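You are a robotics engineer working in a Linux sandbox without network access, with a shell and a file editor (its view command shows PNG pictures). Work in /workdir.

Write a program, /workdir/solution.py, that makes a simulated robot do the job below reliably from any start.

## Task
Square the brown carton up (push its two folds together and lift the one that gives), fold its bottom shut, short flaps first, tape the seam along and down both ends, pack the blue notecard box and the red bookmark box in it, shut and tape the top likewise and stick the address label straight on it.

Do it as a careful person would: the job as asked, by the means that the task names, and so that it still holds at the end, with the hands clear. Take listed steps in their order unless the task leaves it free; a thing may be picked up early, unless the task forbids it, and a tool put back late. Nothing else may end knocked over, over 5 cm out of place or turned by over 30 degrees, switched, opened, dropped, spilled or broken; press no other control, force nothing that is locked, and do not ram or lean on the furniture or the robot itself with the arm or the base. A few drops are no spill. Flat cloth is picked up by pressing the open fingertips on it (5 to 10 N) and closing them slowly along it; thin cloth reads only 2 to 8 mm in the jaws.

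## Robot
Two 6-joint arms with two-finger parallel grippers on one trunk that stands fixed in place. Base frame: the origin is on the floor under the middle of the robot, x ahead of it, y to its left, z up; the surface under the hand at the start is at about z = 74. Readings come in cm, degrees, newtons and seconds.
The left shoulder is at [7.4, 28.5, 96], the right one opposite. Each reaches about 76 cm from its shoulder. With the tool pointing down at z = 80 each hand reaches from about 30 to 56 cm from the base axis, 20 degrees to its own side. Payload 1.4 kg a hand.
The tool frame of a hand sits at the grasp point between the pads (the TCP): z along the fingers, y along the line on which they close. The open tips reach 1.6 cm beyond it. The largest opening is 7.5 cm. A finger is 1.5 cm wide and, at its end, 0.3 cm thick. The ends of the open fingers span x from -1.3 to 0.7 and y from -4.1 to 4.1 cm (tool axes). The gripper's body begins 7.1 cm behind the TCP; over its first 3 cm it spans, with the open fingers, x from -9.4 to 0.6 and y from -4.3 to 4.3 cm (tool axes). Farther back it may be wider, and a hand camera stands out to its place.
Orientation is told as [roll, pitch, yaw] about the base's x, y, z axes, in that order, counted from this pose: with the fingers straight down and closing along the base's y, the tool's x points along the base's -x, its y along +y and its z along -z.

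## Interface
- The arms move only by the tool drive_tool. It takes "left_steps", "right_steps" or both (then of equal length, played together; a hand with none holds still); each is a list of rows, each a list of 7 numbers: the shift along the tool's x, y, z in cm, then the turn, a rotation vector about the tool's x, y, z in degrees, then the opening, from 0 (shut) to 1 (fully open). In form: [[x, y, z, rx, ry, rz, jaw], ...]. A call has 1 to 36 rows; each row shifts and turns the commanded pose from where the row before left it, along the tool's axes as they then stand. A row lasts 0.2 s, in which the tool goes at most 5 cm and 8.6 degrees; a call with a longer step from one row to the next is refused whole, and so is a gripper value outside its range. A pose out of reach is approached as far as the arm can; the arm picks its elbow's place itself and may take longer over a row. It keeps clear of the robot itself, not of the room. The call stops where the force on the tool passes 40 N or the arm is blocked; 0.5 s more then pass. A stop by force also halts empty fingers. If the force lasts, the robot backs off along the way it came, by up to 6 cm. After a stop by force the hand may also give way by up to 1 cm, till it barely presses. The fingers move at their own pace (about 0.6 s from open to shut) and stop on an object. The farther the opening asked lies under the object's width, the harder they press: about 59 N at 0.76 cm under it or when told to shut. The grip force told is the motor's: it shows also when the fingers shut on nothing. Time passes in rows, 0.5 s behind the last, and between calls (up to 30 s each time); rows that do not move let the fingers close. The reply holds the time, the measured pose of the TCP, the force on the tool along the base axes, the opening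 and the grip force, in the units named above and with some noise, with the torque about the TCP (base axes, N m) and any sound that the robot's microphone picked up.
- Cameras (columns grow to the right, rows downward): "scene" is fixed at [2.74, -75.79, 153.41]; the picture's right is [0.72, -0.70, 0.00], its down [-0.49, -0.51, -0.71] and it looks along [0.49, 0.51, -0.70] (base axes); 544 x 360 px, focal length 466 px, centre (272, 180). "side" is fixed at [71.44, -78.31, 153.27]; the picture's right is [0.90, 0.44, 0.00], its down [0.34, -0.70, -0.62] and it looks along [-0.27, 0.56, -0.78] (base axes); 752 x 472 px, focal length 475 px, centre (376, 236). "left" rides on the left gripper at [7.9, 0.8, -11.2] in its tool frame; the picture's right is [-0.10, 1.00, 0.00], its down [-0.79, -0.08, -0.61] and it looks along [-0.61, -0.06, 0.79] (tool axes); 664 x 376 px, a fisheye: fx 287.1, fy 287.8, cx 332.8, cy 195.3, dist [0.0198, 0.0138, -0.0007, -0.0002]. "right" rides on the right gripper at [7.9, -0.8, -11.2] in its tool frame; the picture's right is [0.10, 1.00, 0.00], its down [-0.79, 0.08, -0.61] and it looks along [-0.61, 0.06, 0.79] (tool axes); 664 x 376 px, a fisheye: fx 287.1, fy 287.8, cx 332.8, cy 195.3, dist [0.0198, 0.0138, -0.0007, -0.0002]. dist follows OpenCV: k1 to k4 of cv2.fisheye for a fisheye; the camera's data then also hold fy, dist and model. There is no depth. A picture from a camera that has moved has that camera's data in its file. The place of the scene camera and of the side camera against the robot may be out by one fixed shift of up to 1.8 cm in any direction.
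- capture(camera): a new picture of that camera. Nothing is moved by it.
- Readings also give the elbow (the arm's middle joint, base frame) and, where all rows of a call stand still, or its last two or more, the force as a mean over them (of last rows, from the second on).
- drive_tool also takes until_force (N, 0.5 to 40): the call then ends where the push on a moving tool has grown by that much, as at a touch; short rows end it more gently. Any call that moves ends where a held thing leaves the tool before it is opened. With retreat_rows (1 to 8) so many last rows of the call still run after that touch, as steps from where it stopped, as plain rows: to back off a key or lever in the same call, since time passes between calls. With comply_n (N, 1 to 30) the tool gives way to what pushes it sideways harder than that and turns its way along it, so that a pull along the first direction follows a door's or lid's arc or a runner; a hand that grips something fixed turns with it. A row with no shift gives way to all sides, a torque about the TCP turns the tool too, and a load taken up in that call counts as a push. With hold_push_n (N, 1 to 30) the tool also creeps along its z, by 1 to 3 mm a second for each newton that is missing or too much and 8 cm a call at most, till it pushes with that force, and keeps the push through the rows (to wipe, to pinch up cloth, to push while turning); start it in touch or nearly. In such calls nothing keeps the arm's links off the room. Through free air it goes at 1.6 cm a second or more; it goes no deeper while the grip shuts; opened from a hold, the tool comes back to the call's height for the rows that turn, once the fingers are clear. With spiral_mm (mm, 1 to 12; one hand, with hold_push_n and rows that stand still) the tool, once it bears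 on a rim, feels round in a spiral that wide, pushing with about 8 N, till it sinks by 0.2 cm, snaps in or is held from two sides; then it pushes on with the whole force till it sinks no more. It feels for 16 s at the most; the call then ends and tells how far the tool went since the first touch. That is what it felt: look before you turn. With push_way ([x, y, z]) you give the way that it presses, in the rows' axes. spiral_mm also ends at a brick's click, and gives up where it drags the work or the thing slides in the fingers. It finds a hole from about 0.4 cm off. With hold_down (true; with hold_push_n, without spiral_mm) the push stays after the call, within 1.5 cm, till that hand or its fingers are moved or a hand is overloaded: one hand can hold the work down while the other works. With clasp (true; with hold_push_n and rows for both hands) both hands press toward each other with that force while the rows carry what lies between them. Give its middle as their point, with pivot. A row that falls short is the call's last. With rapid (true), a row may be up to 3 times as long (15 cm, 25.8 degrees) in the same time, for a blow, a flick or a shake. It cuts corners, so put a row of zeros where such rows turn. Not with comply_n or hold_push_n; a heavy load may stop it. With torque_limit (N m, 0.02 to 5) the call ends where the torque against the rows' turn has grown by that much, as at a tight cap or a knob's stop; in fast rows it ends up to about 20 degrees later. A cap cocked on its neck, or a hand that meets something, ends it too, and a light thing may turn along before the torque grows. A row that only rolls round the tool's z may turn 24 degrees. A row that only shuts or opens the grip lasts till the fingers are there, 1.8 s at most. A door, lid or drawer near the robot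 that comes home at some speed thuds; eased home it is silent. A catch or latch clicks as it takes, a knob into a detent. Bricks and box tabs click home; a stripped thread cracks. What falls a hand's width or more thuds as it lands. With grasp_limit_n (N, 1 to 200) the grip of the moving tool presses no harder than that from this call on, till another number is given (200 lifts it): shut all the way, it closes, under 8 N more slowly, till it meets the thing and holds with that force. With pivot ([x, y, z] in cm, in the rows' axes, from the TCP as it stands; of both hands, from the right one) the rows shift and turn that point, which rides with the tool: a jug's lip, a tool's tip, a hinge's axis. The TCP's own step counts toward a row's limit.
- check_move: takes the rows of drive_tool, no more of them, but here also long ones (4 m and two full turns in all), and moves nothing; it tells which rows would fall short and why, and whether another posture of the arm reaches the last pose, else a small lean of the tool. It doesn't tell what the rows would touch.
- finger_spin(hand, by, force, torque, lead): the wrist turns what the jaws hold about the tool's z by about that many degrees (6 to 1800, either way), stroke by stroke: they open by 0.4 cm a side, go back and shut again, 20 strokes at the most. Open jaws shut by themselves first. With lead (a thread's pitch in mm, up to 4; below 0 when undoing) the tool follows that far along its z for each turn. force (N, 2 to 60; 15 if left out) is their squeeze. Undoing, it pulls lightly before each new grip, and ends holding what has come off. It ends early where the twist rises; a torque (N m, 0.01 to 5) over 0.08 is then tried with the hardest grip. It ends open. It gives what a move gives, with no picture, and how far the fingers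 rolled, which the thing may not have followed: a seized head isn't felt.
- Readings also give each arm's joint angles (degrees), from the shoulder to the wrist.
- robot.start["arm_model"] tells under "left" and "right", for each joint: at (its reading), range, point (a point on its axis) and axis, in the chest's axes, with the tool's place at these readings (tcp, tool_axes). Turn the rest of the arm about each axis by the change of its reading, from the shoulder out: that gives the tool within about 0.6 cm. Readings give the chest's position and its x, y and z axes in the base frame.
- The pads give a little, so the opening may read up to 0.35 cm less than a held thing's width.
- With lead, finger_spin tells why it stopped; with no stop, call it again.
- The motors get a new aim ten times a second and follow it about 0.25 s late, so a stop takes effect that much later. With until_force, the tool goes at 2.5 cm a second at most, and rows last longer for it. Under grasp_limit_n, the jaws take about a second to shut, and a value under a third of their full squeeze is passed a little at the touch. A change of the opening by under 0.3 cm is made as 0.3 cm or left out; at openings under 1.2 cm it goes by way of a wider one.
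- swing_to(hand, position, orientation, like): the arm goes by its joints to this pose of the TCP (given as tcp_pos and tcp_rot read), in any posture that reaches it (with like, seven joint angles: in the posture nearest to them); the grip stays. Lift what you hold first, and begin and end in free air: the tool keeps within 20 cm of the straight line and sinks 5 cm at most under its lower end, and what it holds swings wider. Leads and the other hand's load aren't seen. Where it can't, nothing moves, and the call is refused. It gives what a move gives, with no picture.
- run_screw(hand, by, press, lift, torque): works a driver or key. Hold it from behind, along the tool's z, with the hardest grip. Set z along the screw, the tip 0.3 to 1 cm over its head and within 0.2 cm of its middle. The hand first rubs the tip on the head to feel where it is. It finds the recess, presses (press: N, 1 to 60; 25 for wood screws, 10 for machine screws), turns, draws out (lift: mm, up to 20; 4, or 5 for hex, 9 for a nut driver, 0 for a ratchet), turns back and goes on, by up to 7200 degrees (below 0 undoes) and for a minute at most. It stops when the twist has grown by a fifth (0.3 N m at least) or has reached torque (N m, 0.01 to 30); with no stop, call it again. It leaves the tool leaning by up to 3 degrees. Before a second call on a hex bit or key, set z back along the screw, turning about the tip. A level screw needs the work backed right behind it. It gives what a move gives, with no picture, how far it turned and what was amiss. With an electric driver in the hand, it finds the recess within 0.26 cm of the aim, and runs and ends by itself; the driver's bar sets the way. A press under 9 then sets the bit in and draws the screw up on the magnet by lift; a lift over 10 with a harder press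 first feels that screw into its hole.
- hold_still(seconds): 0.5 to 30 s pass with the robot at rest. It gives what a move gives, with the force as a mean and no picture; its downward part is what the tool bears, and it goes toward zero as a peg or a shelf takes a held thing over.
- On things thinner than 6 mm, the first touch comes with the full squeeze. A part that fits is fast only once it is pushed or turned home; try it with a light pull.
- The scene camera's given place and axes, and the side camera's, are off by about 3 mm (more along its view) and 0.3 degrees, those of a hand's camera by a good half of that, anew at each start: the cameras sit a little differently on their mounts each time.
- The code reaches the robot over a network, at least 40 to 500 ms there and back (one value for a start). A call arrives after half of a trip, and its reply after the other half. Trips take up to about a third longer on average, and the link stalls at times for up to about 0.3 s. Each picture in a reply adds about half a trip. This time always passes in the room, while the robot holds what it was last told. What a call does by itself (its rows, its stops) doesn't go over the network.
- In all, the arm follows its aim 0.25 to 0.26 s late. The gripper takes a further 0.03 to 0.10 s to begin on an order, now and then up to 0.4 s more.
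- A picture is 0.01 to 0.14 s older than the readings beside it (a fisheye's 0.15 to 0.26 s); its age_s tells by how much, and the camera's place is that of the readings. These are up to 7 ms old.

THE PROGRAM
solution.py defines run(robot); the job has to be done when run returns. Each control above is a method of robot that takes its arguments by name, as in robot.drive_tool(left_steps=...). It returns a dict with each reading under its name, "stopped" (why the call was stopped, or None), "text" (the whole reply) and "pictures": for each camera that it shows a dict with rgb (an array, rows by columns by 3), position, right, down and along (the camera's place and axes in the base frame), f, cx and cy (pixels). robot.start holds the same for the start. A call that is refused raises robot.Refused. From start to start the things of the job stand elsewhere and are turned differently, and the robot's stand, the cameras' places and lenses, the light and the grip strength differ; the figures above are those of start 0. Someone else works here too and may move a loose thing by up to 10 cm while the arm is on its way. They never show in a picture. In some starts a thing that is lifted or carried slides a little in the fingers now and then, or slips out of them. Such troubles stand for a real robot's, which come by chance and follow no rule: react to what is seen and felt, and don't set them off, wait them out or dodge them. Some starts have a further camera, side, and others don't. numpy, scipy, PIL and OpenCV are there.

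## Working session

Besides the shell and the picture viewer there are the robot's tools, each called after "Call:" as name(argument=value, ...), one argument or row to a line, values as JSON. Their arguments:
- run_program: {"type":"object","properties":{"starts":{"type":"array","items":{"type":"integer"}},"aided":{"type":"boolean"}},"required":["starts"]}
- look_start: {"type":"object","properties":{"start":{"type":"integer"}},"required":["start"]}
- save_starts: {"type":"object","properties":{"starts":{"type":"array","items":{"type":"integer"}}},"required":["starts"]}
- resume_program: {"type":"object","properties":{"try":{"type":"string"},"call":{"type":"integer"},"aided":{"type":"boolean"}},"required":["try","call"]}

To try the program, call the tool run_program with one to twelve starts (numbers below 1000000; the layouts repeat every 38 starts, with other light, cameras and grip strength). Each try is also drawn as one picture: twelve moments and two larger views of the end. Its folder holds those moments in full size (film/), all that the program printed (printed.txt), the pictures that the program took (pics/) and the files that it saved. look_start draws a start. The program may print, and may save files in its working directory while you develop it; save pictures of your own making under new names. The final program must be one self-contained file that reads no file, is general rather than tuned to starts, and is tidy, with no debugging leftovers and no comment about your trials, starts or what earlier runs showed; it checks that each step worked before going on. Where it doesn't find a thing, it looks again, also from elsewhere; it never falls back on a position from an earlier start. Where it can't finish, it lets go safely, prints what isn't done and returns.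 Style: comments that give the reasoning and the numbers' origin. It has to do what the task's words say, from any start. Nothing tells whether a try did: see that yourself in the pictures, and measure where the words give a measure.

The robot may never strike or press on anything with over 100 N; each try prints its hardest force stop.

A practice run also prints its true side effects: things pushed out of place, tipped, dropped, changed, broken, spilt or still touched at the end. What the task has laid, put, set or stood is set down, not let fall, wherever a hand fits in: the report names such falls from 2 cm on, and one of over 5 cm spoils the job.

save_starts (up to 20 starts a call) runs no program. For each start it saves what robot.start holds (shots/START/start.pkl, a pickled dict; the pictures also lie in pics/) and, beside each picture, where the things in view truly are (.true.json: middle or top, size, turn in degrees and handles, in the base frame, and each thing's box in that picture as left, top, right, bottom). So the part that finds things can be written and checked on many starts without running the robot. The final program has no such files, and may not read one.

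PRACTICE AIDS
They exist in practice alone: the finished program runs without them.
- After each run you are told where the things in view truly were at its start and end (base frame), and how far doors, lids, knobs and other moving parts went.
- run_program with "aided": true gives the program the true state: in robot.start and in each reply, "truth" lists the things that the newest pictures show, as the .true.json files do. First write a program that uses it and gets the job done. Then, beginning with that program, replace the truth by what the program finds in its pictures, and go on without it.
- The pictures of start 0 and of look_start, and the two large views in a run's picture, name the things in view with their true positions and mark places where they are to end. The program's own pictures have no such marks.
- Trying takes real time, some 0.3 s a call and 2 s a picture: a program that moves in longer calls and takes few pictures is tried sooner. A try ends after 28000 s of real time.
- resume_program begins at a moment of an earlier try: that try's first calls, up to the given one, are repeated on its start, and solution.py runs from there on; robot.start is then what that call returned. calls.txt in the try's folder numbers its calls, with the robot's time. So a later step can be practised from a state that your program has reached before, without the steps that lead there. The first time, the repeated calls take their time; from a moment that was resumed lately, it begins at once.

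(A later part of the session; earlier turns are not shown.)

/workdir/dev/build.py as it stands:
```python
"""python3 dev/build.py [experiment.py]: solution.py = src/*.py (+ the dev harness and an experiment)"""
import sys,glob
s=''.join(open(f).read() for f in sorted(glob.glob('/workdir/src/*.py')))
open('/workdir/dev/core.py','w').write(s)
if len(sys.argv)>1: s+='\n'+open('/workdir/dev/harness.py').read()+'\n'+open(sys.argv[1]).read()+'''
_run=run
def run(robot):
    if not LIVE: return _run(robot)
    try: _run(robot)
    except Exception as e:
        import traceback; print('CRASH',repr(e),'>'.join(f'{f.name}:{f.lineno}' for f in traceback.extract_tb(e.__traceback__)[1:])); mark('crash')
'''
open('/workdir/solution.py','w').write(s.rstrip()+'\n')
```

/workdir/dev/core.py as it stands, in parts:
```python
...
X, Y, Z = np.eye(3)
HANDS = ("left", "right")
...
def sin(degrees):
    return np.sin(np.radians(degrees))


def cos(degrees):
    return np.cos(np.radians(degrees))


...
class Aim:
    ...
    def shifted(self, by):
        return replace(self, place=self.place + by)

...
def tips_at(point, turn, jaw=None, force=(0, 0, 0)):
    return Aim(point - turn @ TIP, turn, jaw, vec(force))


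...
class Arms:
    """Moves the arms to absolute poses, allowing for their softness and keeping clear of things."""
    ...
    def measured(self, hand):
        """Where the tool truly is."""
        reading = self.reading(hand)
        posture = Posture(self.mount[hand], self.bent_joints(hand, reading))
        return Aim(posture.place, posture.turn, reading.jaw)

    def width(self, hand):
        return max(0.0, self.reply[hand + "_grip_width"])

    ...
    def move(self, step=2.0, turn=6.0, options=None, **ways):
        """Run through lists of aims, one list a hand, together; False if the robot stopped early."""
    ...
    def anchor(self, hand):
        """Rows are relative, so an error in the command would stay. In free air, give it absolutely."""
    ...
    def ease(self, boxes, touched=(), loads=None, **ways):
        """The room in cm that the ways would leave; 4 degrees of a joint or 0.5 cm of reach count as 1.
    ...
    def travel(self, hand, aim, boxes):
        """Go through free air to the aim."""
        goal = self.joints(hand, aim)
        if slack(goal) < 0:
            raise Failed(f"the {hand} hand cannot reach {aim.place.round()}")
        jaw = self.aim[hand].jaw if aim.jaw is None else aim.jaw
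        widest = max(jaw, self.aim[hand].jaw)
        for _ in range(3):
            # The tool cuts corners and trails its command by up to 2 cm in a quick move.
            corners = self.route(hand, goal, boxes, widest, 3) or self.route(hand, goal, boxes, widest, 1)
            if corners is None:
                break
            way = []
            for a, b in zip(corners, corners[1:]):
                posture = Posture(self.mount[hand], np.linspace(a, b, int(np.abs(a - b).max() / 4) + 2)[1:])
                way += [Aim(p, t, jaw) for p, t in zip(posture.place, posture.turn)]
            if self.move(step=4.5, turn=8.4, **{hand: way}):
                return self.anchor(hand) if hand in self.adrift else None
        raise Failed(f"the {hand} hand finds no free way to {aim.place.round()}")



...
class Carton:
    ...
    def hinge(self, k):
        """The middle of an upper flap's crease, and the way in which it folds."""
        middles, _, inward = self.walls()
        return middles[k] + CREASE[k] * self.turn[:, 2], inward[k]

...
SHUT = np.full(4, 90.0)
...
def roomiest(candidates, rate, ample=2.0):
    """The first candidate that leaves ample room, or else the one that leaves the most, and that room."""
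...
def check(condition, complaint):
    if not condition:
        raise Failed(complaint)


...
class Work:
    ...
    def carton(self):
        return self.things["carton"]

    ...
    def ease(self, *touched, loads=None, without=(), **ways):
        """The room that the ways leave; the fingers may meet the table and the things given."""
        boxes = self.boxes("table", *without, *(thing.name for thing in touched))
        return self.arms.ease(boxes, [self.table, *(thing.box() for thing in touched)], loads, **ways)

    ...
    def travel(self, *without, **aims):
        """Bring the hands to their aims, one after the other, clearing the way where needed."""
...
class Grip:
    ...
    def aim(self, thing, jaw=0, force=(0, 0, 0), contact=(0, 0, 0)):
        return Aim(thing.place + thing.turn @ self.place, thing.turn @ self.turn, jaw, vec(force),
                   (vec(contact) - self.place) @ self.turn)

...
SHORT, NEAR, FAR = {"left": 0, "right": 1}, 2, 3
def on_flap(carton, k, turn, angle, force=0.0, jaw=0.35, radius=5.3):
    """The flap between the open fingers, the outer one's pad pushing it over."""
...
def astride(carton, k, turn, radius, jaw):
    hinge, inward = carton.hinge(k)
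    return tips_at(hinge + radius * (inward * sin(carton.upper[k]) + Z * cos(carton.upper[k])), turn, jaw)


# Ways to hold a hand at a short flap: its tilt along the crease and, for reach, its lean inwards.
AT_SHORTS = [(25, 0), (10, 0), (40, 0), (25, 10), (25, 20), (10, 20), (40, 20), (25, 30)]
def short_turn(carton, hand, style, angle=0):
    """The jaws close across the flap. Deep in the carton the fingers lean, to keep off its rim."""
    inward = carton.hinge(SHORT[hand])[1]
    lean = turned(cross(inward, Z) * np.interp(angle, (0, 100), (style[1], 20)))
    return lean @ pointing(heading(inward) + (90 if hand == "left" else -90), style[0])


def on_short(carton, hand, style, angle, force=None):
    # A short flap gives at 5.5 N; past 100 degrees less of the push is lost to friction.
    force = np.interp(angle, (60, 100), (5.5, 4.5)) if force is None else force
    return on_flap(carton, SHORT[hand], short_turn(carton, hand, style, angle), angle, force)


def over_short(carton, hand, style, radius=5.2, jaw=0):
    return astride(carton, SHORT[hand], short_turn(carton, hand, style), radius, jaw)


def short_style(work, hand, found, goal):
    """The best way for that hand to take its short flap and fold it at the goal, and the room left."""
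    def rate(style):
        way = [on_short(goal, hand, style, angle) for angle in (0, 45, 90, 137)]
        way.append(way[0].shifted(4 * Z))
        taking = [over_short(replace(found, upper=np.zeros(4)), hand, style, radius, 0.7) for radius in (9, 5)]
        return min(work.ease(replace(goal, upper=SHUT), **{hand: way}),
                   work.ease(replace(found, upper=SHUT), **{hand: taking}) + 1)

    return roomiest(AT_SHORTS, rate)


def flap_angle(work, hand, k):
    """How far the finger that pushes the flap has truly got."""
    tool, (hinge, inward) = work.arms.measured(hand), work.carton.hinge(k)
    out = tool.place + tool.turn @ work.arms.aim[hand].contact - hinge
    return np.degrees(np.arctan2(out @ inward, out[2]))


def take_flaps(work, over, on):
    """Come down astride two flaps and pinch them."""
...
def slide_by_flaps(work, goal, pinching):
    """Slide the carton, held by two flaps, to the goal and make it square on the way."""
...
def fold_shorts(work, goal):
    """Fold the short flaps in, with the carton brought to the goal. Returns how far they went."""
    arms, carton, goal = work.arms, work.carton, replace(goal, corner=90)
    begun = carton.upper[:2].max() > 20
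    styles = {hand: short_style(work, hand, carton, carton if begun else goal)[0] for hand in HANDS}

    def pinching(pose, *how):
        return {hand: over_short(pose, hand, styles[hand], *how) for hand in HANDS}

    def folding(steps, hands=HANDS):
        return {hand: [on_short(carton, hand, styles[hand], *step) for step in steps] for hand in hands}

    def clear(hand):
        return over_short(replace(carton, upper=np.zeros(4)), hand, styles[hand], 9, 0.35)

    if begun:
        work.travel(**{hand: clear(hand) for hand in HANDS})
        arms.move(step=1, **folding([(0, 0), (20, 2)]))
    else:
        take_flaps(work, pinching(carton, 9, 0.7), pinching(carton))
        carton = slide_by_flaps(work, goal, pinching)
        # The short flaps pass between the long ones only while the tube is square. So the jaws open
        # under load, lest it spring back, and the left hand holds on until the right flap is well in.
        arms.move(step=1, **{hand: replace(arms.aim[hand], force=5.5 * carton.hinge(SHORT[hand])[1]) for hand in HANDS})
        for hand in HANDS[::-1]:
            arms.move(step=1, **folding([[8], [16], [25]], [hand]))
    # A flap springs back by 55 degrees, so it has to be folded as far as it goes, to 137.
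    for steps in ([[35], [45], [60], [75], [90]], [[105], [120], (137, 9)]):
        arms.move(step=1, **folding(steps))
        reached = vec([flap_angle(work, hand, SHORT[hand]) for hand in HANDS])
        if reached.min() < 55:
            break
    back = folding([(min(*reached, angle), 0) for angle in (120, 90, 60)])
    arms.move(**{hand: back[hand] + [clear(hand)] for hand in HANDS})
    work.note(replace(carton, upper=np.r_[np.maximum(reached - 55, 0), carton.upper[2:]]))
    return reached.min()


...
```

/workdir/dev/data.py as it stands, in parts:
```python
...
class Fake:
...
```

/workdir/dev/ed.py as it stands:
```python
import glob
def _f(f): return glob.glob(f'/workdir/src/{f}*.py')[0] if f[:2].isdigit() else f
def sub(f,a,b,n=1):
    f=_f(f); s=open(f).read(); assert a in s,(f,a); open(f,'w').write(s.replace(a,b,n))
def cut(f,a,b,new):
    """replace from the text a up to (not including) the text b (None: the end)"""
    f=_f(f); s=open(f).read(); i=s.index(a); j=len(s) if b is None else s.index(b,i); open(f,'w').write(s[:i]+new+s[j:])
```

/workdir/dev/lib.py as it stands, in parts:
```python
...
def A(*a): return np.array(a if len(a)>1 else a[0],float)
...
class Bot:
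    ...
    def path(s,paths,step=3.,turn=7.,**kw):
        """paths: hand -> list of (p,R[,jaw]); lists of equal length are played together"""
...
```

```bash
cd /workdir && PYTHONPATH=dev python3 - <<'E'
from ed import *
sub('10','''                return self.anchor(hand) if hand in self.adrift else None
''','''                if hand in self.adrift or np.linalg.norm(self.measured(hand).place - aim.place) > 1.5:
                    self.anchor(hand)
                return
''')
E
./lg 87:8 | cut -c1-200 | head -30; cat src/60_square.py; cat dev/ch.py
```

```text
--- 087_start8
offset [0.1 0.1 0]
 =0@56 =1@74 =2@92
 #113 STOP stopped in row 5 (left hand): the force on the tool passed its limit at 40 N (the readings are from after the stop); the commanded pose is now the measured one
 #127 seen [39.9 -11.8 81.3] hd87 c80 [0 0 0 0] m0.99 | [39.9 -11.7 81.5] hd88 sh79 T:1,-0,0,-1
 =3@127
 #144 seen [41.9 -14.2 86.2] hd128 c109 [0 0 0 0] m0.99 | [42.1 -14.3 86.1] hd127 sh71 B:-0,-0,1,-7 T:1,-0,1,-1
 =4@144
 #164 seen [42.7 -15.2 86.2] hd128 c96 [ 14 39 -1 -10] m0.99 | [42.8 -15.1 86.1] hd127 sh84 B:15,41,-0,-8 T:1,0,-1,2
Trying again: the short flaps have not gone in
 #185 seen [44.5 -17.9 86.2] hd128 c99 [ 46 118 0 -6] m0.97 | [44.6 -17.9 86.1] hd128 sh82 B:-3,32,0,-8 T:1,0,0,1
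Trying again: the short flaps have not gone in
 #206 seen [45.7 -20.7 86.2] hd127 c100 [ 47 127 0 2] m0.97 | [46.0 -20.8 86.1] hd127 sh80 B:-3,21,-0,-8 T:1,0,-1,1
Trying again: the short flaps have not gone in
 #228 seen [46.7 -21.4 86.2] hd131 c92 [ 52 82 -2 -12] m0.99 | [46.9 -21.3 86.1] hd129 sh87 B:95,72,-0,-11 T:1,0,1,1
Not done 5 folding the bottom's short flaps: the short flaps have not gone in #228


# ---------------------------------------------------------------- squaring the carton up

def opened(flat, corner):
    """The lying tube at another corner angle, its lower wall where it was."""
    return lying_carton(flat.place + level(flat.yaw) * WIDTH / 2 * (cos(flat.corner) - cos(corner)), flat.yaw, corner)


# Ways to hold the hands at the folds: the slant against the carton's length, and the roll.
AT_FOLDS = {"left": list(product((180, 155, 205), (-90, 90))), "right": list(product((-20, 0, 20), (90, -90)))}


def on_fold(flat, hand, style, corner, push=0.0, lift=2.0):
    """The left fingertips against the left fold; the right fold in the notch of the right ones.

    The right hand pushes along the short wall, which keeps the fold in the notch, and lifts it with
    the 2 N that the four creases take.
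    """
    d, lower = level(flat.yaw), flat.walls()[0][3]
    out, onwards = Z * sin(corner) - d * cos(corner), Z * cos(corner) + d * sin(corner)
    force, (slant, roll) = lift * onwards - push * out, style
    if hand == "left":
        return tips_at(lower + d * LENGTH / 2, pointing(flat.yaw + slant, 33, roll), 0,
                       -d * (force @ d) - (2 + 0.1 * push) * Z)
    tilt = np.interp(corner, (30, 70, 90, 120), (35, 52, 45, 30))
    return tips_at(lower - d * LENGTH / 2 + (WIDTH - 0.1) * out, pointing(flat.yaw + slant, tilt, roll), 0.13, force)


def together(poses):
    """From a list of both hands' aims to each hand's list."""
    return {hand: [pose[hand] for pose in poses] for hand in poses[0]}


def beside_fold(flat, hand, style, height):
    aim = on_fold(flat, hand, style, 0)
    return Aim(aim.place + level(flat.yaw) * (2 if hand == "left" else -2) + height * Z, aim.turn, aim.jaw)


def ease_at_fold(work, flat, hand, style):
    way = [beside_fold(flat, hand, style, height) for height in (0, 5)]
    way += [on_fold(flat, hand, style, corner) for corner in ((45, 90, 115, 140) if hand == "right" else ())]
    return min(work.ease(flat, **{hand: way}), work.over_table(way[0].tip) - 1)


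def square_up(work, push):
    arms, flat = work.arms, work.carton
    styles = {hand: choose("square the carton up", AT_FOLDS[hand],
                           lambda style: ease_at_fold(work, flat, hand, style)) for hand in HANDS}

    def ways(steps, hands=HANDS):
        return {hand: [on_fold(flat, hand, styles[hand], *step) for step in steps] for hand in hands}

    work.travel(**{hand: beside_fold(flat, hand, styles[hand], 5) for hand in HANDS})
    # The tips slide up to the folds on the table, so that they meet both layers.
    arms.move(step=1.5, **{hand: replace(beside_fold(flat, hand, styles[hand], -0.1), force=-2 * Z) for hand in HANDS})
    arms.move(step=0.7, **ways([(0, 2, -2), (0, 12, -2)]))
    # The flat carton buckles at about 14 N, and then takes less and less.
    arms.move(step=0.8, turn=3, **ways([(3, 12, 0), (7, push, 0.5), (15, push, 1), (25, 11, 2), (40, 8, 2),
                                        (55, 6, 2), (70, 5, 2), (90, 5, 1.5)]))
    work.note(opened(flat, 90))
    arms.move(left=beside_fold(flat, "left", styles["left"], 2))
    work.rest("left")
    # The creases spring back by about 50 degrees, so the tube is leant over as far as it goes.
    arms.move(step=0.8, turn=3, **ways([(100, 5, 1.5), (115, 5, 1.5), (128, 4, 1.5), (140, 3, 1.5), (130, 1, 0),
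                                        (115, 0, 0), (100, 0, 0)], ["right"]))
    arms.move(right=arms.aim["right"].shifted(5 * Z))
    work.note(opened(flat, 80))


def tipped(place, yaw, angle, corner):
    """The tube with its near end raised from lying (0 degrees) to standing (90)."""
    d = level(yaw)
    return Carton(place, turned(d * angle) @ np.c_[d, Z, cross(d, Z)], corner)


def raising(lying, standing):
    """The carton on its way from lying to standing, 2.5 cm clear of the table."""
    way = []
    for k in np.linspace(0, 1, 7):
        place = lying.place + k * (standing.place - lying.place)
        place[2] = TABLE + 2.5 + (standing.place[2] - TABLE) * sin(90 * k) + (lying.place[2] - TABLE) * cos(90 * k)
        way.append(replace(tipped(place, lying.yaw + k * wrap(standing.yaw - lying.yaw), 90 * k, lying.corner),
                           upper=lying.upper))
    return way


# Ways to pinch a flap for raising: the hand, its slant off the tube's axis, its droop, and how far
# along the flap it goes towards its own side.
PINCHES = [("left", 55, 20, 0), ("left", 55, 35, 5), ("left", 70, 35, 5), ("right", 55, 20, 0)]


def pinching_long(carton, pinch, lying, jaw=0):
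    """On the uppermost flap at the near end, from the hand's own side.

    As far as the tube is lying, the fingers droop against the flap, to keep the hand off the trunk.
    That leaves the flap bent out by 8 degrees, which the standing pose allows for.
    """
    (hand, slant, droop, along), (d, n, u) = pinch, carton.turn.T
    side, droop = d if hand == "left" else -d, 8 + lying * (droop - 8)
    point = carton.walls()[0][2] - (CREASE[2] + FLAP[2] - 2.5) * u + along * side
    return tips_at(point, axes((u * cos(droop) - n * sin(droop)) * cos(slant) - side * sin(slant), side), jaw)


def taking_long(lying, pinch):
    on = pinching_long(lying, pinch, 1, 0.5)
    return [on.shifted(1.5 * Z - 5 * lying.turn[:, 2]), on]


def standing_way(pinch, lying, standing):
    """Aims for: the open fingers off the flap, on it, the raising, setting down, drawing off."""
    poses = raising(lying, standing)
    way = [pinching_long(pose, pinch, k) for pose, k in zip(poses, np.linspace(1, 0, len(poses)))]
    last = way[-1].shifted(-2.6 * Z)
    return [*taking_long(lying, pinch), *way, last, replace(last, jaw=0.5).backed(6)]


def stand_up(work, places):
    """Raise the lying tube by a long flap and stand it at the first of the places that suits."""
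    arms, lying = work.arms, work.carton

    def rate(candidate):
        standing, pinch = candidate
        return min(work.ease(without=["carton"], **{pinch[0]: standing_way(pinch, lying, standing)}),
                   *(work.gap_round(pose) + 1.5 for pose in raising(lying, standing)[1:]))

    standing, pinch = choose("stand the carton up", ((place, pinch) for place in places for pinch in PINCHES), rate)
    hand, (off, on, *way, down, away) = pinch[0], standing_way(pinch, lying, standing)
    work.travel(**{hand: off})
    arms.move(**{hand: on})
    check(0.05 < arms.grip(hand, 0) < 1, "the fingers have missed the flap")
    arms.load[hand] = Load(1.0, (lying.place - on.place) @ on.turn)
    arms.move(turn=5, **{hand: way})
    arms.move(step=1, **{hand: down})
    arms.load[hand] = Load()
    arms.grip(hand, 0.5)
    arms.move(**{hand: away})
    # The lower long wall is now the near one.
    work.note(replace(standing, corner=180 - lying.corner))


def pressing(flat, spots, force=0.0, before=None):
    """Shut fingertips on spots of the flat carton. The table holds it back with half of their force."""
    aims = {}
    for hand, (spot, turn) in spots.items():
        point = flat.place + flat.turn @ spot
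        pull = np.zeros(3) if before is None else point - before.place - before.turn @ spot
        pull = 0.5 * pull / max(np.linalg.norm(pull), 0.3)
        aims[hand] = tips_at(vec(*point[:2], TABLE + 1), turn, 0, force * (pull - Z))
    return aims


def sliding(flat, goal, share=1.0):
    change = vec(*(goal.place - flat.place)[:2], wrap(goal.yaw - flat.yaw))
    return [flat.slid(k * change) for k in np.linspace(0, share, 7)]


def drags(flat, goal):
    """Ways to drag the carton towards the goal: two hands can turn it, one can only shift it.

    The pads' rubber touches only while the fingers tilt by 30 degrees at most.
    """
    shifted = laid(flat, *goal.place[:2], flat.yaw)
    single = [(sliding(flat, shifted), {"right": (np.zeros(3), pointing(20, tilt))}) for tilt in (10, 30)]
    double = []
    for share, far, across in product((1, 0.6, 0.3), (13, 9), (90, 115, 65, 140)):
        way = sliding(flat, goal, share)
        spot = np.clip(far * level(across) @ way[3].turn, -9.5 * vec(1.5, 1, 1), 9.5 * vec(1.5, 1, 1))
        double.append((way, {"left": (spot, pointing(-50, 30)), "right": (-spot, pointing(35, 20))}))
    return single + double if abs(wrap(goal.yaw - flat.yaw)) < 8 else double + single


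def bring_flat(work):
    """Drag the flat carton to where both hands can square it up and one can then raise it."""
    arms = work.arms

    def ease_at(flat):
        tube, room = opened(flat, 80), min(work.gap_round(flat) + 1.5, work.over_table(flat.place) - 4)
        tests = [(AT_FOLDS[hand], partial(ease_at_fold, work, flat, hand)) for hand in HANDS]
        tests += [(PINCHES, lambda pinch: work.ease(tube, **{pinch[0]: taking_long(tube, pinch)}))]
        for styles, rate in tests:
            if room > 0:
                room = min(room, roomiest(styles, rate, ample=3)[1])
        return room

    def swept(way):
        # A tight place at the start is no reason to stay there.
        return min(work.gap_round(pose) + 2 + max(0, 1 - work.gap_round(way[0])) for pose in way[1:])

    for drags_left in range(5, -1, -1):
        flat = work.find(work.carton, work.look_at("right", work.carton.place, 38) + work.picture(*work.eyes.fixed))
        if ease_at(flat) > 0.3 * drags_left or not drags_left:
            return
        spots = sorted(product(work.edge + np.arange(8, 30, 2.5), range(-34, -8, 3), range(60, 125, 10)),
                       key=lambda s: np.linalg.norm([*(s[:2] - flat.place[:2]), 0.3 * wrap(s[2] - flat.yaw)]))
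        goal, room = roomiest((laid(flat, *spot) for spot in spots),
                              lambda goal: min(ease_at(goal), swept(sliding(flat, goal)) + 0.5), ample=3)
        if ease_at(flat) > room - 0.8:
            return
        way, spots = choose("drag the carton", drags(flat, goal), lambda drag: min(
            swept(drag[0]), work.ease(flat, **together([pressing(pose, drag[1]) for pose in drag[0]]))))
        work.travel(**{hand: aim.shifted(5 * Z) for hand, aim in pressing(flat, spots).items()})
        arms.move(step=1.5, **together([pressing(flat, spots, force) for force in (0, 6)]))
        arms.move(step=1, **together([pressing(pose, spots, 6, before) for before, pose in zip(way, way[1:])]))
        # Friction holds the soft arms back by a centimetre or two, which is added to their aims.
        arms.move(step=1, **{hand: arms.aim[hand].shifted((arms.aim[hand].tip - arms.measured(hand).tip) * (1, 1, 0))
                             for hand in spots})
        arms.move(**{hand: [aim, aim.shifted(6 * Z)] for hand, aim in pressing(way[-1], spots).items()})
        work.note(way[-1])
import sys; sys.path.insert(0,'/workdir/dev')
from data import *
a=sys.argv[1:]; last=None
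import core
G=dict(vars(core)); exec(open('/workdir/dev/harness.py').read(),G); X=G['states'](int(a[0]),a[1])
for n in range(int(a[2]),int(a[3])+1):
    if n not in X: continue
    _,r,T,off,stt=X[n]; c=G['thaw'](stt)[0]['things']['carton']; t=(vec(T['brown carton left wall']['centre'])+T['brown carton right wall']['centre'])/2+off
    s=f"bel {c.place.round(1)} true {t.round(1)} hd{heading(vec(T['brown carton left wall']['centre'])-T['brown carton right wall']['centre']):.0f}"
    if s!=last: print(n,s)
    last=s
```

```bash
cd /workdir && cat > dev/tr.py <<'E'
"""tr RUN START a b [hands]: true carton and the hands' errors and forces, call by call"""
import sys; sys.path.insert(0,'/workdir/dev')
from data import *
import core,types
a=sys.argv[1:]; G=dict(vars(core)); exec(open('/workdir/dev/harness.py').read(),G); X=G['states'](int(a[0]),a[1])
hands=[h for h in HANDS if len(a)<5 or h[0] in a[4]]
for n in range(int(a[2]),int(a[3])+1):
    if n not in X: continue
    _,r,T,off,stt=X[n]; A=Arms(Fake(0)); A.__dict__.update(G['thaw'](stt)[1]); A.reply=r
    G['S']=types.SimpleNamespace(n=n,r=r,T=T,off=off); G['ARMS']=A; G['st']('',hands)
E
python3 dev/tr.py 87 8 144 158; python3 dev/tr.py 87 6 147 158
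```

```text
#144  c[42.1 -14.3 86.1] hd127 dz0.00 th90 sh71 B:-0,-0,1,-7 T:1,-0,1,-1 L e[0.0 -0.2 -0.4] F[-0.2 1.0 1.4] w3.8 R e[0.0 -0.3 0.0] F[0.4 0.9 -0.8] w1.0
#145  c[42.1 -14.3 86.1] hd127 dz0.00 th90 sh71 B:-0,-0,1,-7 T:1,-0,1,-1 L e[0.0 -0.2 -0.4] F[-0.2 1.0 1.4] w3.8 R e[-0.0 -0.1 0.1] F[0.1 -0.0 -0.3] w5.2
#146  c[42.1 -14.3 86.1] hd127 dz0.00 th90 sh71 B:-0,-0,1,-7 T:1,-0,1,-1 L e[0.0 -0.0 -0.6] F[-0.7 0.6 1.7] w5.2 R e[-0.0 -0.1 0.1] F[0.1 -0.0 -0.2] w5.2
#147  c[42.1 -14.3 86.1] hd127 dz0.00 th90 sh71 B:-0,-0,1,-7 T:1,-0,1,-1 L e[-0.1 -0.1 -0.7] F[-0.6 0.8 1.9] w5.2 R e[0.1 -0.0 -0.1] F[-0.3 -0.1 0.6] w5.2
#148  c[42.6 -14.9 86.3] hd129 dz-0.02 th90 sh70 B:-15,0,1,-7 T:1,-0,1,-1 L e[-0.4 0.5 -0.9] F[0.0 -0.4 1.5] w0.2 R e[0.6 -0.5 0.2] F[-0.6 0.9 -0.3] w0.2
#149  c[42.6 -14.9 86.3] hd129 dz-0.02 th90 sh70 B:-15,0,1,-7 T:1,-0,1,-1 L e[-0.4 0.5 -0.9] F[0.0 -0.4 1.5] w0.2 R e[0.6 -0.5 0.2] F[-0.6 0.9 -0.3] w0.2
#150  c[42.6 -14.5 86.4] hd129 dz-0.03 th90 sh88 B:-14,-0,1,-7 T:1,-0,1,0 L e[-0.9 0.8 -0.9] F[1.1 -0.9 1.0] w0.2 R e[0.5 -0.4 0.4] F[-0.3 0.7 -1.0] w0.2
#151  c[42.6 -14.5 86.4] hd129 dz-0.03 th90 sh88 B:-14,0,1,-7 T:1,-0,1,0 L e[-0.8 0.7 -0.9] F[4.3 -5.3 1.1] w0.3 R e[0.5 -0.2 0.3] F[-3.7 4.8 -0.6] w0.2
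#152  c[42.8 -14.9 86.4] hd129 dz-0.03 th90 sh88 B:-14,35,1,-7 T:1,-0,1,0 L e[-0.5 0.4 -0.9] F[3.7 -4.7 1.6] w0.3 R e[0.2 -0.1 -0.2] F[-3.6 4.0 -1.5] w2.7
#153  c[42.2 -14.7 86.1] hd127 dz0.00 th90 sh85 B:17,34,1,-7 T:1,0,1,0 L e[-0.6 0.6 -0.8] F[3.8 -4.7 -1.4] w2.7 R e[-0.5 0.1 -0.3] F[-2.6 3.7 -1.8] w2.7
#154  c[42.7 -14.7 86.1] hd127 dz0.00 th90 sh87 B:41,82,-0,-8 T:1,0,-2,3 L e[-1.2 1.7 3.1] F[6.1 -5.6 -15.6] w2.9 R e[0.6 -0.6 0.7] F[0.1 1.8 -7.5] w2.6
#155  c[42.8 -15.1 86.1] hd127 dz0.00 th90 sh84 B:15,41,-0,-8 T:1,0,-1,2 L e[0.2 -0.2 -0.6] F[-1.1 0.6 2.0] w2.6 R e[-0.1 0.1 0.1] F[0.1 -0.2 -0.4] w2.7
#156  c[42.8 -15.1 86.1] hd127 dz0.00 th90 sh84 B:15,41,-0,-8 T:1,0,-1,2 L e[0.0 -0.2 -0.9] F[-0.8 1.0 2.2] w2.6 R e[-0.1 0.1 0.1] F[0.1 -0.2 -0.4] w2.7
#157  c[42.8 -15.1 86.1] hd127 dz0.00 th90 sh84 B:15,41,-0,-8 T:1,0,-1,2 L e[0.0 -0.2 -0.9] F[-0.8 1.0 2.1] w2.6 R e[-0.1 0.1 0.1] F[0.1 -0.2 -0.4] w2.7
#158  c[42.8 -15.1 86.1] hd127 dz0.00 th90 sh84 B:15,41,-0,-8 T:1,0,-1,2 L e[0.0 -0.2 -0.9] F[-0.8 1.0 2.1] w2.6 R e[-0.1 0.1 0.1] F[0.1 -0.2 -0.4] w2.7
#147  c[40.6 -14.8 86.1] hd128 dz0.00 th90 sh70 B:0,-0,0,-7 T:0,-0,2,0 L e[0.0 -0.0 0.0] F[-0.1 0.1 0.0] w5.2 R e[-0.0 0.2 -0.0] F[0.2 -0.3 0.0] w5.2
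#148  c[40.7 -15.4 86.2] hd128 dz-0.00 th90 sh69 B:-17,1,0,-7 T:0,-0,1,-0 L e[-0.4 1.0 -0.2] F[1.0 -1.8 -0.9] w0.3 R e[0.1 -0.5 -0.1] F[-0.4 0.9 0.3] w0.3
#149  c[40.7 -15.4 86.2] hd128 dz-0.00 th90 sh69 B:-17,1,0,-7 T:0,-0,1,-0 L e[-0.4 1.0 -0.3] F[0.9 -1.8 -0.9] w0.3 R e[0.1 -0.5 -0.1] F[-0.4 0.9 0.3] w0.3
#150  c[40.8 -15.1 86.3] hd128 dz-0.02 th90 sh88 B:-15,0,0,-7 T:0,-0,1,0 L e[-0.8 1.2 -0.2] F[1.8 -2.0 -1.2] w0.3 R e[0.1 -0.4 0.4] F[0.2 0.9 -1.2] w0.3
#151  c[40.9 -15.2 86.3] hd129 dz-0.01 th90 sh88 B:-16,1,0,-7 T:0,-0,1,0 L e[-0.7 1.2 -0.2] F[5.0 -6.3 -1.1] w0.3 R e[0.3 -0.2 0.2] F[-3.6 4.8 -0.5] w0.3
#152  c[41.2 -15.7 86.4] hd129 dz-0.03 th90 sh88 B:-16,33,0,-7 T:0,-0,1,1 L e[-0.4 0.7 -0.2] F[4.4 -5.5 -0.4] w0.3 R e[0.2 -0.2 -0.1] F[-3.5 4.3 -1.8] w2.7
#153  c[40.5 -15.4 86.1] hd128 dz0.00 th90 sh79 B:18,33,-1,-7 T:0,0,1,1 L e[-0.5 0.5 -0.1] F[4.2 -4.7 -2.9] w2.7 R e[-0.5 0.2 -0.2] F[-2.6 3.6 -2.0] w2.7
#154  c[41.2 -15.6 86.1] hd126 dz0.00 th90 sh87 B:75,82,-3,-10 T:0,0,-0,4 L e[0.0 0.2 1.5] F[1.7 -1.5 -8.5] w2.6 R e[0.6 -0.9 0.7] F[0.4 2.7 -8.1] w2.6
#155  c[41.0 -15.7 86.1] hd127 dz0.00 th90 sh87 B:145,137,1,-10 T:0,0,1,2 L e[-0.3 0.0 0.5] F[-2.6 4.6 -8.0] w2.6 R e[0.4 -1.1 -0.1] F[3.8 -2.7 -6.7] w2.6
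#156  c[41.0 -15.5 86.1] hd126 dz0.00 th90 sh87 B:87,74,1,-10 T:0,0,1,2 L e[0.1 -0.1 -0.1] F[-0.3 0.3 0.4] w2.7 R e[-0.2 0.3 0.0] F[0.2 -0.5 -0.1] w2.6
#157  c[41.0 -15.5 86.1] hd126 dz0.00 th90 sh87 B:87,74,1,-10 T:0,0,1,2 L e[-0.0 -0.0 -0.1] F[-0.1 0.3 0.2] w2.7 R e[-0.2 0.3 0.0] F[0.2 -0.5 -0.2] w2.6
#158  c[41.0 -15.5 86.1] hd126 dz0.00 th90 sh87 B:87,74,1,-10 T:0,0,1,2 L e[-0.0 0.0 -0.1] F[-0.1 0.2 0.2] w2.7 R e[-0.2 0.3 0.0] F[0.2 -0.5 -0.2] w2.6
```

```bash
cd /workdir && grep -n "take_flaps\|astride(\|over_short\|slide_by_flaps" src/*.py | cut -c1-150; python3 dev/tr.py 87 8 108 116 | cut -c1-200;  python3 dev/tr.py 87 5 100 125 | cut -c1-200 | sed -n 8,18p; cat src/75_turn.py src/77_pack.py
```

```text
src/65_flaps.py:18:def astride(carton, k, turn, radius, jaw):
src/65_flaps.py:40:def over_short(carton, hand, style, radius=5.2, jaw=0):
src/65_flaps.py:41:    return astride(carton, SHORT[hand], short_turn(carton, hand, style), radius, jaw)
src/65_flaps.py:49:        taking = [over_short(replace(found, upper=np.zeros(4)), hand, style, radius, 0.7) for radius in (9, 5)]
src/65_flaps.py:63:def take_flaps(work, over, on):
src/65_flaps.py:72:def slide_by_flaps(work, goal, pinching):
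src/65_flaps.py:89:        return {hand: over_short(pose, hand, styles[hand], *how) for hand in HANDS}
src/65_flaps.py:95:        return over_short(replace(carton, upper=np.zeros(4)), hand, styles[hand], 9, 0.35)
src/65_flaps.py:101:        take_flaps(work, pinching(carton, 9, 0.7), pinching(carton))
src/65_flaps.py:102:        carton = slide_by_flaps(work, goal, pinching)
#108  c[39.5 -16.1 74.6] hd83 dz0.02 th0 sh2 B:0,-0,0,0 T:0,-0,0,0 L e[-0.1 0.0 -0.1] F[0.0 -0.0 0.8] w7.3 R e[0.1 -0.0 0.2] F[0.2 0.2 -1.1] w0.0
#109  c[39.5 -16.1 74.6] hd83 dz0.02 th0 sh2 B:0,-0,0,0 T:0,-0,0,0 L e[-0.1 0.0 -0.1] F[0.0 -0.0 0.8] w7.3 R e[0.1 -0.0 0.2] F[0.2 0.2 -1.1] w0.0
#110  c[39.5 -16.1 74.6] hd83 dz0.02 th0 sh2 B:0,-0,0,0 T:0,-0,0,0 L e[-0.0 -0.1 0.1] F[0.1 0.1 -0.0] w0.0 R e[0.1 -0.0 0.2] F[0.2 0.2 -1.0] w0.0
#111  c[39.5 -16.1 74.6] hd83 dz0.02 th0 sh2 B:0,-0,0,0 T:0,-0,0,0 L e[-0.0 -0.2 0.1] F[0.1 0.2 -0.0] w0.0 R e[0.1 0.1 0.1] F[-0.3 -0.1 -0.3] w1.0
#112  c[39.5 -16.1 74.6] hd83 dz0.02 th0 sh2 B:0,-0,0,0 T:0,-0,0,0 L e[-0.4 0.2 0.1] F[0.8 -1.6 -3.6] w0.0 R e[0.5 -0.1 0.3] F[-0.7 0.6 -3.4] w1.0
#113  c[39.5 -16.5 74.6] hd82 dz0.02 th0 sh2 B:0,-0,0,0 T:0,-0,0,0 L e[-0.2 1.1 0.3] F[0.0 -17.2 -7.9] w0.0 R e[0.2 -2.1 0.2] F[2.0 16.8 -5.7] w1.0
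#114  c[40.6 -9.3 81.7] hd83 dz0.01 th0 sh94 B:0,-0,0,0 T:0,-0,0,0 L e[-0.6 0.1 0.0] F[0.9 -2.5 -3.7] w0.0 R e[-0.3 0.5 0.7] F[0.5 0.8 -6.4] w1.0
#115  c[40.6 -9.3 81.6] hd83 dz0.00 th0 sh93 B:0,-0,0,0 T:0,-0,0,0 L e[-0.3 0.1 -0.7] F[-0.2 1.4 2.8] w0.0 R e[-0.3 0.5 0.7] F[0.5 0.7 -6.3] w1.0
#116  c[40.6 -9.3 81.6] hd83 dz0.00 th0 sh93 B:0,-0,0,0 T:0,-0,0,0 L e[0.1 -0.2 0.4] F[-0.3 0.1 -4.9] w0.0 R e[-0.3 0.5 0.7] F[0.5 0.7 -6.3] w1.0
#107  c[37.3 -19.3 74.6] hd82 dz0.02 th0 sh2 B:0,-0,0,0 T:0,-0,0,0 L e[-0.0 0.1 -0.5] F[-0.7 0.7 2.0] w0.0 R e[0.1 0.1 -0.1] F[-0.4 -0.3 1.1] w0.0
#108  c[37.3 -19.3 74.6] hd82 dz0.02 th0 sh2 B:0,-0,0,0 T:0,-0,0,0 L e[-0.0 0.1 -0.5] F[-0.7 0.7 2.0] w0.0 R e[0.1 0.1 -0.1] F[-0.4 -0.3 1.1] w0.0
#109  c[37.3 -19.3 74.6] hd82 dz0.02 th0 sh2 B:0,-0,0,0 T:0,-0,0,0 L e[-0.0 0.1 -0.5] F[-0.7 0.7 2.0] w0.0 R e[0.1 0.1 -0.1] F[-0.4 -0.3 1.1] w0.0
#110  c[37.3 -19.3 74.6] hd82 dz0.02 th0 sh2 B:0,-0,0,0 T:0,-0,0,0 L e[-0.0 0.1 -0.5] F[-0.7 0.7 2.0] w0.0 R e[0.1 0.1 -0.1] F[-0.4 -0.3 1.1] w0.0
#111  c[37.3 -19.3 74.6] hd82 dz0.02 th0 sh2 B:0,-0,0,0 T:0,-0,0,0 L e[-0.1 -0.0 0.1] F[0.0 0.1 0.0] w0.0 R e[0.1 0.1 -0.1] F[-0.4 -0.3 1.1] w0.0
#112  c[37.3 -19.3 74.6] hd82 dz0.02 th0 sh2 B:0,-0,0,0 T:0,-0,0,0 L e[0.0 -0.0 0.1] F[-0.2 -0.0 -0.2] w0.0 R e[0.0 0.2 0.2] F[-0.2 -0.3 -0.2] w1.0
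#113  c[37.3 -19.3 74.6] hd82 dz0.02 th0 sh2 B:0,-0,0,0 T:0,-0,0,0 L e[0.1 0.1 0.1] F[-0.1 -0.3 -2.4] w0.0 R e[0.1 -0.2 0.2] F[0.3 0.8 -3.2] w1.0
#114  c[37.4 -19.2 74.6] hd82 dz0.02 th0 sh2 B:0,-0,0,0 T:0,-0,0,0 L e[0.4 0.5 0.1] F[-2.2 -13.1 -3.9] w0.0 R e[0.2 -0.4 0.1] F[1.8 12.9 -3.3] w0.9
#115  c[38.2 -15.7 78.0] hd81 dz0.25 th0 sh89 B:0,-0,0,0 T:18,-0,0,0 L e[0.9 0.8 0.1] F[-1.5 -3.3 -3.7] w0.0 R e[-0.1 -0.6 -0.2] F[1.4 4.4 -6.3] w1.0
#116  c[38.1 -15.6 78.0] hd81 dz0.24 th0 sh90 B:0,-0,0,0 T:8,-0,0,0 L e[0.1 0.5 -0.9] F[0.1 -0.2 2.1] w0.0 R e[-0.1 -0.4 -0.2] F[0.8 3.1 -5.4] w1.0
#117  c[38.1 -15.5 78.0] hd81 dz0.24 th0 sh90 B:0,-0,0,0 T:5,-0,0,0 L e[0.1 -0.1 -0.0] F[-0.2 0.2 0.4] w0.0 R e[-0.0 -0.2 -0.2] F[0.3 2.1 -4.7] w1.0


# ---------------------------------------------------------------- turning the carton over

# Ways to set a hand against an end wall: its slant off the wall's normal, the side that it comes
# from (0: the shut end, 90: the near long wall), and its roll. In all, the idle finger clears the carton.
CLASPS = [(*way, roll) for way in ((40, 60), (40, 75), (40, 45), (50, 60), (50, 75), (30, 60), (30, 75), (30, 45),
                                   (30, 20), (30, 0), (40, 0)) for roll in (90, 270)]
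# The wrists follow the tipping carton only this far. The table then turns it on between the pads.
FOLLOWED = 60


def clasping(carton, hand, style, force=0.0, off=0.0):
    """Only the pads have much friction, so the open jaws straddle the corner and one pad's edge presses."""
    (slant, around, roll), (d, n, u) = style, carton.turn.T
    around += max(0, np.degrees(np.arccos(min(1, u[2]))) - FOLLOWED)
    out, whence = d if hand == "left" else -d, u * cos(around) + n * sin(around)
    turn = axes(-out * cos(slant) - whence * sin(slant), whence) @ turned(Z * roll)
    pad = -np.sign(whence @ turn[:, 1]) * OPENING / 2 * Y
    point = carton.place + 4 * n + out * ((LENGTH + CARD) / 2 + off)
    return replace(tips_at(point - turn @ pad, turn, 1, -force * out), contact=TIP + pad)


def clasp_style(work, hand, poses):
    def rate(style):
        way = [clasping(pose, hand, style) for pose in poses]
        ends = [clasping(pose, hand, style, off=2.5) for pose in (poses[0], poses[-1])]
        return min(work.ease(without=["carton"], **{hand: way + ends}), work.ease(poses[0], **{hand: way[0]}))

    return roomiest(CLASPS, rate)


def room_to_clasp(work, poses):
    room = min(work.gap_round(pose) + 1.5 + max(0, 1 - work.gap_round(poses[0])) for pose in poses[1:])
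    for hand in HANDS[::-1]:
        if room > -1:
            room = min(room, clasp_style(work, hand, poses)[1])
    return room


def clasp(work, poses):
    """Take the carton between both hands through the poses."""
    arms, styles = work.arms, {hand: clasp_style(work, hand, poses)[0] for hand in HANDS}

    def both(carton, *how):
        return {hand: clasping(carton, hand, styles[hand], *how) for hand in HANDS}

    work.travel(**both(poses[0], 0, 2.5))
    # It weighs 1 N; 8 N gives friction to spare and leaves the walls flat.
    arms.move(step=1, **together([both(poses[0], force) for force in (0, 8)]))
    arms.move(step=1, turn=3, **together([both(pose, 8) for pose in poses]))
    arms.move(step=1, **together([both(poses[-1]), both(poses[-1], 0, 2.5)]))
    work.note(poses[-1])


def laying(standing):
    """The carton on its way from standing on its open flaps to lying with them towards the robot.

    It is turned in the air, set on the far flap's edge, and laid over that edge.
    """
    way = [standing]
    for angle, away, clear in ((0, 0, 1.5), (15, 0, 1.5), (30, -1, 1.5), (45, -2, 1.5), (FOLLOWED, -3, 0.5),
                               (70, -1, 0), (80, 1, 0), (90, 3, -0.2)):
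        pose = tipped(standing.place + away * level(standing.yaw - 90), standing.yaw, angle - 90, 90)
        way.append(replace(pose, upper=SHUT,
                           place=pose.place + (TABLE + clear - np.concatenate(replace(pose, upper=SHUT).parts())[:, 2].min()) * Z))
    return way


def slide(work, what, spots, rate):
    """Slide the standing carton between both hands to the nearest of the spots that suits."""
    def room_at(place):
        room = min(work.over_table(place.box().corners()) + 2, work.gap_round(place) + 1)
        room = min(room, rate(place)) if room > -1 else room
        return min(room, room_to_clasp(work, sliding(carton, place)) + 0.5) if room > -1 else room

    carton = work.carton
    spots = sorted(spots, key=lambda s: np.linalg.norm([*(s[:2] - carton.place[:2]), 0.1 * wrap(s[2] - carton.yaw)]))
    clasp(work, sliding(carton, choose(what, (laid(carton, *spot) for spot in spots), room_at)))
    work.inspect()


def lay_down(work):
    """Slide the carton to where both hands can tip it over and one can then raise it, and tip it."""
    def rate(standing):
        way = laying(standing)
        room = room_to_clasp(work, way)
        return room if room < -1 else min(room, roomiest(
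            PINCHES, lambda pinch: work.ease(way[-1], **{pinch[0]: taking_long(way[-1], pinch)}))[1])

    for enough in (1.5, 0.5):
        if rate(work.carton) < enough:
            slide(work, "tip the carton over", product(work.edge + np.arange(9, 28, 3), range(-22, 0, 4), (95, 85, 105)), rate)
    standing = work.carton
    clasp(work, laying(standing))
    check(work.inspect(otherwise=[standing]).turn[2, 1] > 0.9, "the carton has not tipped over")


# ---------------------------------------------------------------- packing

def lowering(carton, thing):
    """The left hand's aims from above the flaps to the thing's place beside a long wall.

    From its body to its camera the hand is 19.8 cm long, with 20.6 between the short flaps. So the
    body goes in first, and moves up to its flap before the camera follows. High up, the fingers
    tilt away from the shoulder for reach; low down, they lean out to keep the body off the wall.
    """
    (d, n, _), (width, _, height) = carton.turn.T, thing.size
    side, away = n if thing.name == GOODS[0].name else -n, level(heading(carton.place - BELIEVED["left"].place))
    # The floor is two layers of card.
    place = vec(*carton.place[:2], TABLE + 2 * CARD + height + 0.4)
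    return [Aim(place + up * Z + along * d + share * (5.8 - width / 2) * side,
                turned(cross(tilt * away + 8 * share * side, Z)) @ axes(-Z, d), 0)
            for up, along, share, tilt in ((21, 0, 0, 25), (12, 1, 0, 15), (7, 1.2, 0.3, 5), (4.5, 1.2, 0.5, 0),
                                           (2.8, -0.8, 1, 0), (0, -0.8, 1, 0))]


def packing_places(work):
    """Places for the open carton at which it can be packed and its short flaps taken, the best first."""
    def room(carton):
        supposed = work.supposing(carton)
        tests = (lambda: 2 * work.over_table(carton.box().corners()) + 2,
                 lambda: work.gap_round(carton),
                 *(partial(work.ease, without=["carton"], left=lowering(carton, good)) for good in GOODS),
                 *(lambda good=good: box_grip(supposed, work.things[good.name])[1] for good in GOODS),
                 *(lambda hand=hand: short_style(work, hand, carton, carton)[1] + 1 for hand in HANDS))
        return least(tests)

    spots = sorted(product(work.edge + np.arange(7, 24, 2), range(-16, 6, 2), (100, 112, 88)),
                   key=lambda s: np.linalg.norm((vec(s) - (38, -6, 100)) * (1, 1, 0.2)))
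    return best_first((standing_carton(spot[:2], spot[2], False) for spot in spots), room)


def box_grip(work, thing):
    return roomiest(box_grips(thing, [0]), partial(ease_of_grip, work, "left", thing))


def lies_inside(work, good):
    """Whether a look from above shows the box's colour over half of its own area of the carton's floor."""
    carton = work.carton
    floor = np.stack(np.broadcast_arrays(*np.ix_(np.arange(-10, 10, 0.25), np.arange(-6.7, 6.7, 0.25)), -2), axis=-1)
    for hand in HANDS:
        for view in work.look_at(hand, carton.place, 32, tilts=(0, 10)):
            colours, free = view.sample(carton.place + floor @ carton.turn.T)
            if (free * (colour_classes(colours, view)[good.material] > 0.8)).sum() / 16 > 0.25 * good.size[:2].prod():
                return True
    return False


def pack(work, good):
    arms, name = work.arms, good.name
    grip = pick(work, "left", name, lambda thing: box_grip(work, thing)[0])
    thing, way = work.things[name], lowering(work.carton, good)
    arms.move(step=1, left=grip.aim(thing).shifted(5 * Z))
    work.travel(name, left=way[0])
    arms.move(step=1.2, left=way)
    check(arms.measured("left").place[2] < way[-1].place[2] + 1, f"the {name} does not go down into the carton")
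    work.unload("left")
    jaw = (grip.width + 0.8) / OPENING
    arms.grip("left", jaw, grasp_limit_n=200)
    arms.move(step=1.5, left=[replace(aim, jaw=jaw) for aim in way[::-1]])
    check(lies_inside(work, good), f"the {name} is not in the carton")
    del work.things[name]
```

```bash
cd /workdir && PYTHONPATH=dev python3 - <<'E'
from ed import *
cut('65','def astride(','# Ways to hold a hand at a short flap','')
cut('65','def on_short(','def flap_angle(','''def on_short(carton, hand, style, angle, force=None):
    # A short flap gives at 5.5 N; past 100 degrees less of the push is lost to friction.
    force = np.interp(angle, (60, 100), (5.5, 4.5)) if force is None else force
    # Half folded, the flap lies across the jaws, and would wedge between them unless they are wide.
    jaw = np.interp(angle, (8, 35, 70, 100), (0.35, 0.55, 0.55, 0.35))
    return on_flap(carton, SHORT[hand], short_turn(carton, hand, style, angle), angle, force, jaw)


def over_short(carton, hand, style, radius=5.2, jaw=0):
    """Astride the flap. Pinched, it bends out nearly into line with the fingers."""
    (hinge, inward), angle = carton.hinge(SHORT[hand]), carton.upper[SHORT[hand]] if jaw else -0.8 * style[1]
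    return tips_at(hinge + radius * (inward * sin(angle) + Z * cos(angle)), short_turn(carton, hand, style), jaw)


def short_style(work, hand, found, goal):
    """The best way for that hand to take its short flap and fold it at the goal, and the room left."""
    def rate(style):
        way = [on_short(goal, hand, style, angle) for angle in (0, 45, 90, 137)]
        way.append(way[0].shifted(4 * Z))
        taking = [over_short(replace(found, upper=np.zeros(4)), hand, style, radius, 0.7) for radius in (9, 5)]
        return min(work.ease(replace(goal, upper=SHUT), **{hand: way}),
                   work.ease(replace(found, upper=SHUT), **{hand: taking}) + 1)

    return roomiest(AT_SHORTS, rate)


''')
cut('65','def take_flaps(','def slide_by_flaps(','''def take_flaps(work, over, astride, on):
    """Come down astride two flaps and pinch them."""
    work.travel(**over)
    for aims in (astride, on, on):
        work.arms.move(step=1.5, **aims)
    check(all(0.05 < work.arms.width(hand) < 1 for hand in HANDS), "the fingers have missed a flap")


''')
cut('65','    begun = carton.upper','        carton = slide_by_flaps','''    begun = carton.upper[:2].max() > 20
    styles = {hand: short_style(work, hand, carton, carton if begun else goal)[0] for hand in HANDS}
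    # Each hand starts where its flap rests, so that the two pushes begin together and cancel.
    resting = {hand: begun * carton.upper[SHORT[hand]] for hand in HANDS}

    def pinching(pose, *how):
        return {hand: over_short(pose, hand, styles[hand], *how) for hand in HANDS}

    def folding(steps, hands=HANDS):
        return {hand: [on_short(carton, hand, styles[hand], angle + resting[hand] * (1 - angle / 137), *force)
                       for angle, *force in steps] for hand in hands}

    if begun:
        work.travel(**{hand: way[0].shifted(5 * Z) for hand, way in folding([(-10, 0)]).items()})
        arms.move(step=1, **folding([(-10, 0), (0, 2), [15]]))
    else:
        take_flaps(work, pinching(carton, 9, 0.7), pinching(carton, 5.2, 0.7), pinching(carton))
''')
sub('65','''    back = folding([(min(*reached, angle), 0) for angle in (120, 90, 60)])
    arms.move(**{hand: back[hand] + [clear(hand)] for hand in HANDS})
''','''    clear = pinching(replace(carton, upper=np.zeros(4)), 9, 0.35)
    arms.move(**{hand: [on_short(carton, hand, styles[hand], min(*reached, angle), 0) for angle in (120, 90, 60)]
                 + [clear[hand]] for hand in HANDS})
''')
E
cat x/full.py; python3 dev/build.py x/full.py; cat dev/mock.py | head -120; time timeout 560 python3 dev/mock.py 8
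```

```text
def run(robot): job(robot)
"""dry run of solution.py without physics: python3 dev/mock.py LAYOUT... [-v]   (a resumed experiment ignores LAYOUT)"""
import sys,runpy,pickle,os,io,contextlib,traceback,time; sys.path.insert(0,'/workdir/dev')
import numpy as np, lib
from scipy.spatial.transform import Rotation as Ro
class Refused(Exception): pass
class Mock:
    Refused=Refused
    def __init__(s,n):
        s.start=pickle.load(open(f'/workdir/shots/{n}/start.pkl','rb')); s.r=dict(s.start); s.n=s.rows=s.pics=0
        s.cmd={h:(np.array(s.r[h+'_tcp_pos']),lib.rpy2R(s.r[h+'_tcp_rot'])) for h in('left','right')}
    def resume(s,r,command):
        s.start={**s.start,**r}; s.r=dict(s.start); s.cmd={h:(a.place,a.turn) for h,a in command.items()}
    def rep(s):
        s.n+=1; s.r=dict(s.r); s.r['t']+=1
        for h,(p,R) in s.cmd.items(): s.r[h+'_tcp_pos']=list(p); s.r[h+'_tcp_rot']=list(lib.R2rpy(R))
        s.r['stopped']=None; s.r['heard']='rip'; return s.r
    def swing_to(s,**k): return s.rep()
    def drive_tool(s,left_steps=None,right_steps=None,**kw):
        s.rows+=len(left_steps or right_steps)
        assert not(left_steps and right_steps) or len(left_steps)==len(right_steps)
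        for h,rows in(('left',left_steps),('right',right_steps)):
            if rows is None: continue
            assert 1<=len(rows)<=36
            p,R=s.cmd[h]
            for r in rows:
                r=np.array(r); assert np.linalg.norm(r[:3])<=5 and np.linalg.norm(r[3:6])<=8.6 and 0<=r[6]<=1,r
                p=p+R@r[:3]; R=R@Ro.from_rotvec(r[3:6],degrees=True).as_matrix()
            s.r[h+'_grip_width']=7.5*r[6]; s.cmd[h]=(p,R)
        return s.rep()
    def hold_still(s,seconds): return s.rep()
os.makedirs('/tmp/mock',exist_ok=True); os.chdir('/tmp/mock')
args=[a for a in sys.argv[1:] if a!='-v']
for n in(range(38) if args==['all'] else map(int,args or ['0'])):
    G={'__name__':'sol'}; sys.modules['sol']=type(sys)('sol'); exec(compile(open('/workdir/solution.py').read(),'/workdir/solution.py','exec'),G); g=type('g',(),G); m=Mock(n); W=G['Work']
    def survey(w):
        L=pickle.load(open('/workdir/dev/layouts.pkl','rb'))[n]; laid=G['laid']
        lo,hi=np.array((L['edge'],-78,64.)),np.array((95.7,max(L['gun'][1]+94,L['blue'][1]+8,L['red'][1]+8),74)); w.table=G['Box']((lo+hi)/2,np.eye(3),(hi-lo)/2)
        w.note(G['leaflet_at'](laid(G['LEAFLET_FOOT'],*L['leaf'])))
        for t,k in((G['GUN'],'gun'),(G['GOODS'][0],'blue'),(G['GOODS'][1],'red'),(G['LABEL'],'label')): w.note(laid(t,*L[k]))
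        w.note(G['feeder_under'](w.things['label'])); w.note(G['lying_carton'](L['carton'][:2],L['carton'][2],G['FLAT'])); w.rest('left','right')
    def picture(s,*c): m.pics+=len(c); return []
    G["STEPS"]=(("survey",survey),)+G["STEPS"][1:]; W.picture=picture; W.fit=lambda s,t,*a,**k:t; W.match=lambda *a:1; G["best_fit"]=lambda s,shape,spread:shape(0*spread); G["bare_share"]=lambda *a:0; G["lies_inside"]=lambda w,g:True; G["survey"]=survey; check=G['check']; choose=G['choose']; notes=[]
    G['check']=lambda ok,why: check(ok,why) if 'no room' in why else None
    def spy(what,c,rate,*a,**k):
        t=time.time(); r=choose(what,c,rate,*a,**k); e=rate(r)
        if e<min(1.5,k.get('ample',9)) or time.time()-t>5: notes.append(f'{what}={e:.1f}/{time.time()-t:.0f}s')
        return r
    G['choose']=spy; G['MOCK']=True; t=time.time(); out=io.StringIO(); res='ok'
    with contextlib.redirect_stdout(sys.stdout if '-v' in sys.argv else out):
        try: G['run'](m)
        except Exception as e: res=f'{type(e).__name__} {e} @'+'>'.join(f'{f.name}:{f.lineno}' for f in traceback.extract_tb(e.__traceback__)[1:] if 'solution' in f.filename)
    say=[l for l in out.getvalue().splitlines() if l.startswith(('Not done','Trying','>'))]
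    print(n,res,f'{m.n}c {m.rows}r {m.pics}p {time.time()-t:.0f}s',*notes,*say)
8 ok 306c 2976r 127p 15s
real	0m15.878s
user	0m15.964s
sys	0m0.111s
```

```bash
cd /workdir && (nohup python3 -u dev/mock.py all > /tmp/mock_all.txt 2>&1 &)
```

```text
(no output)
```

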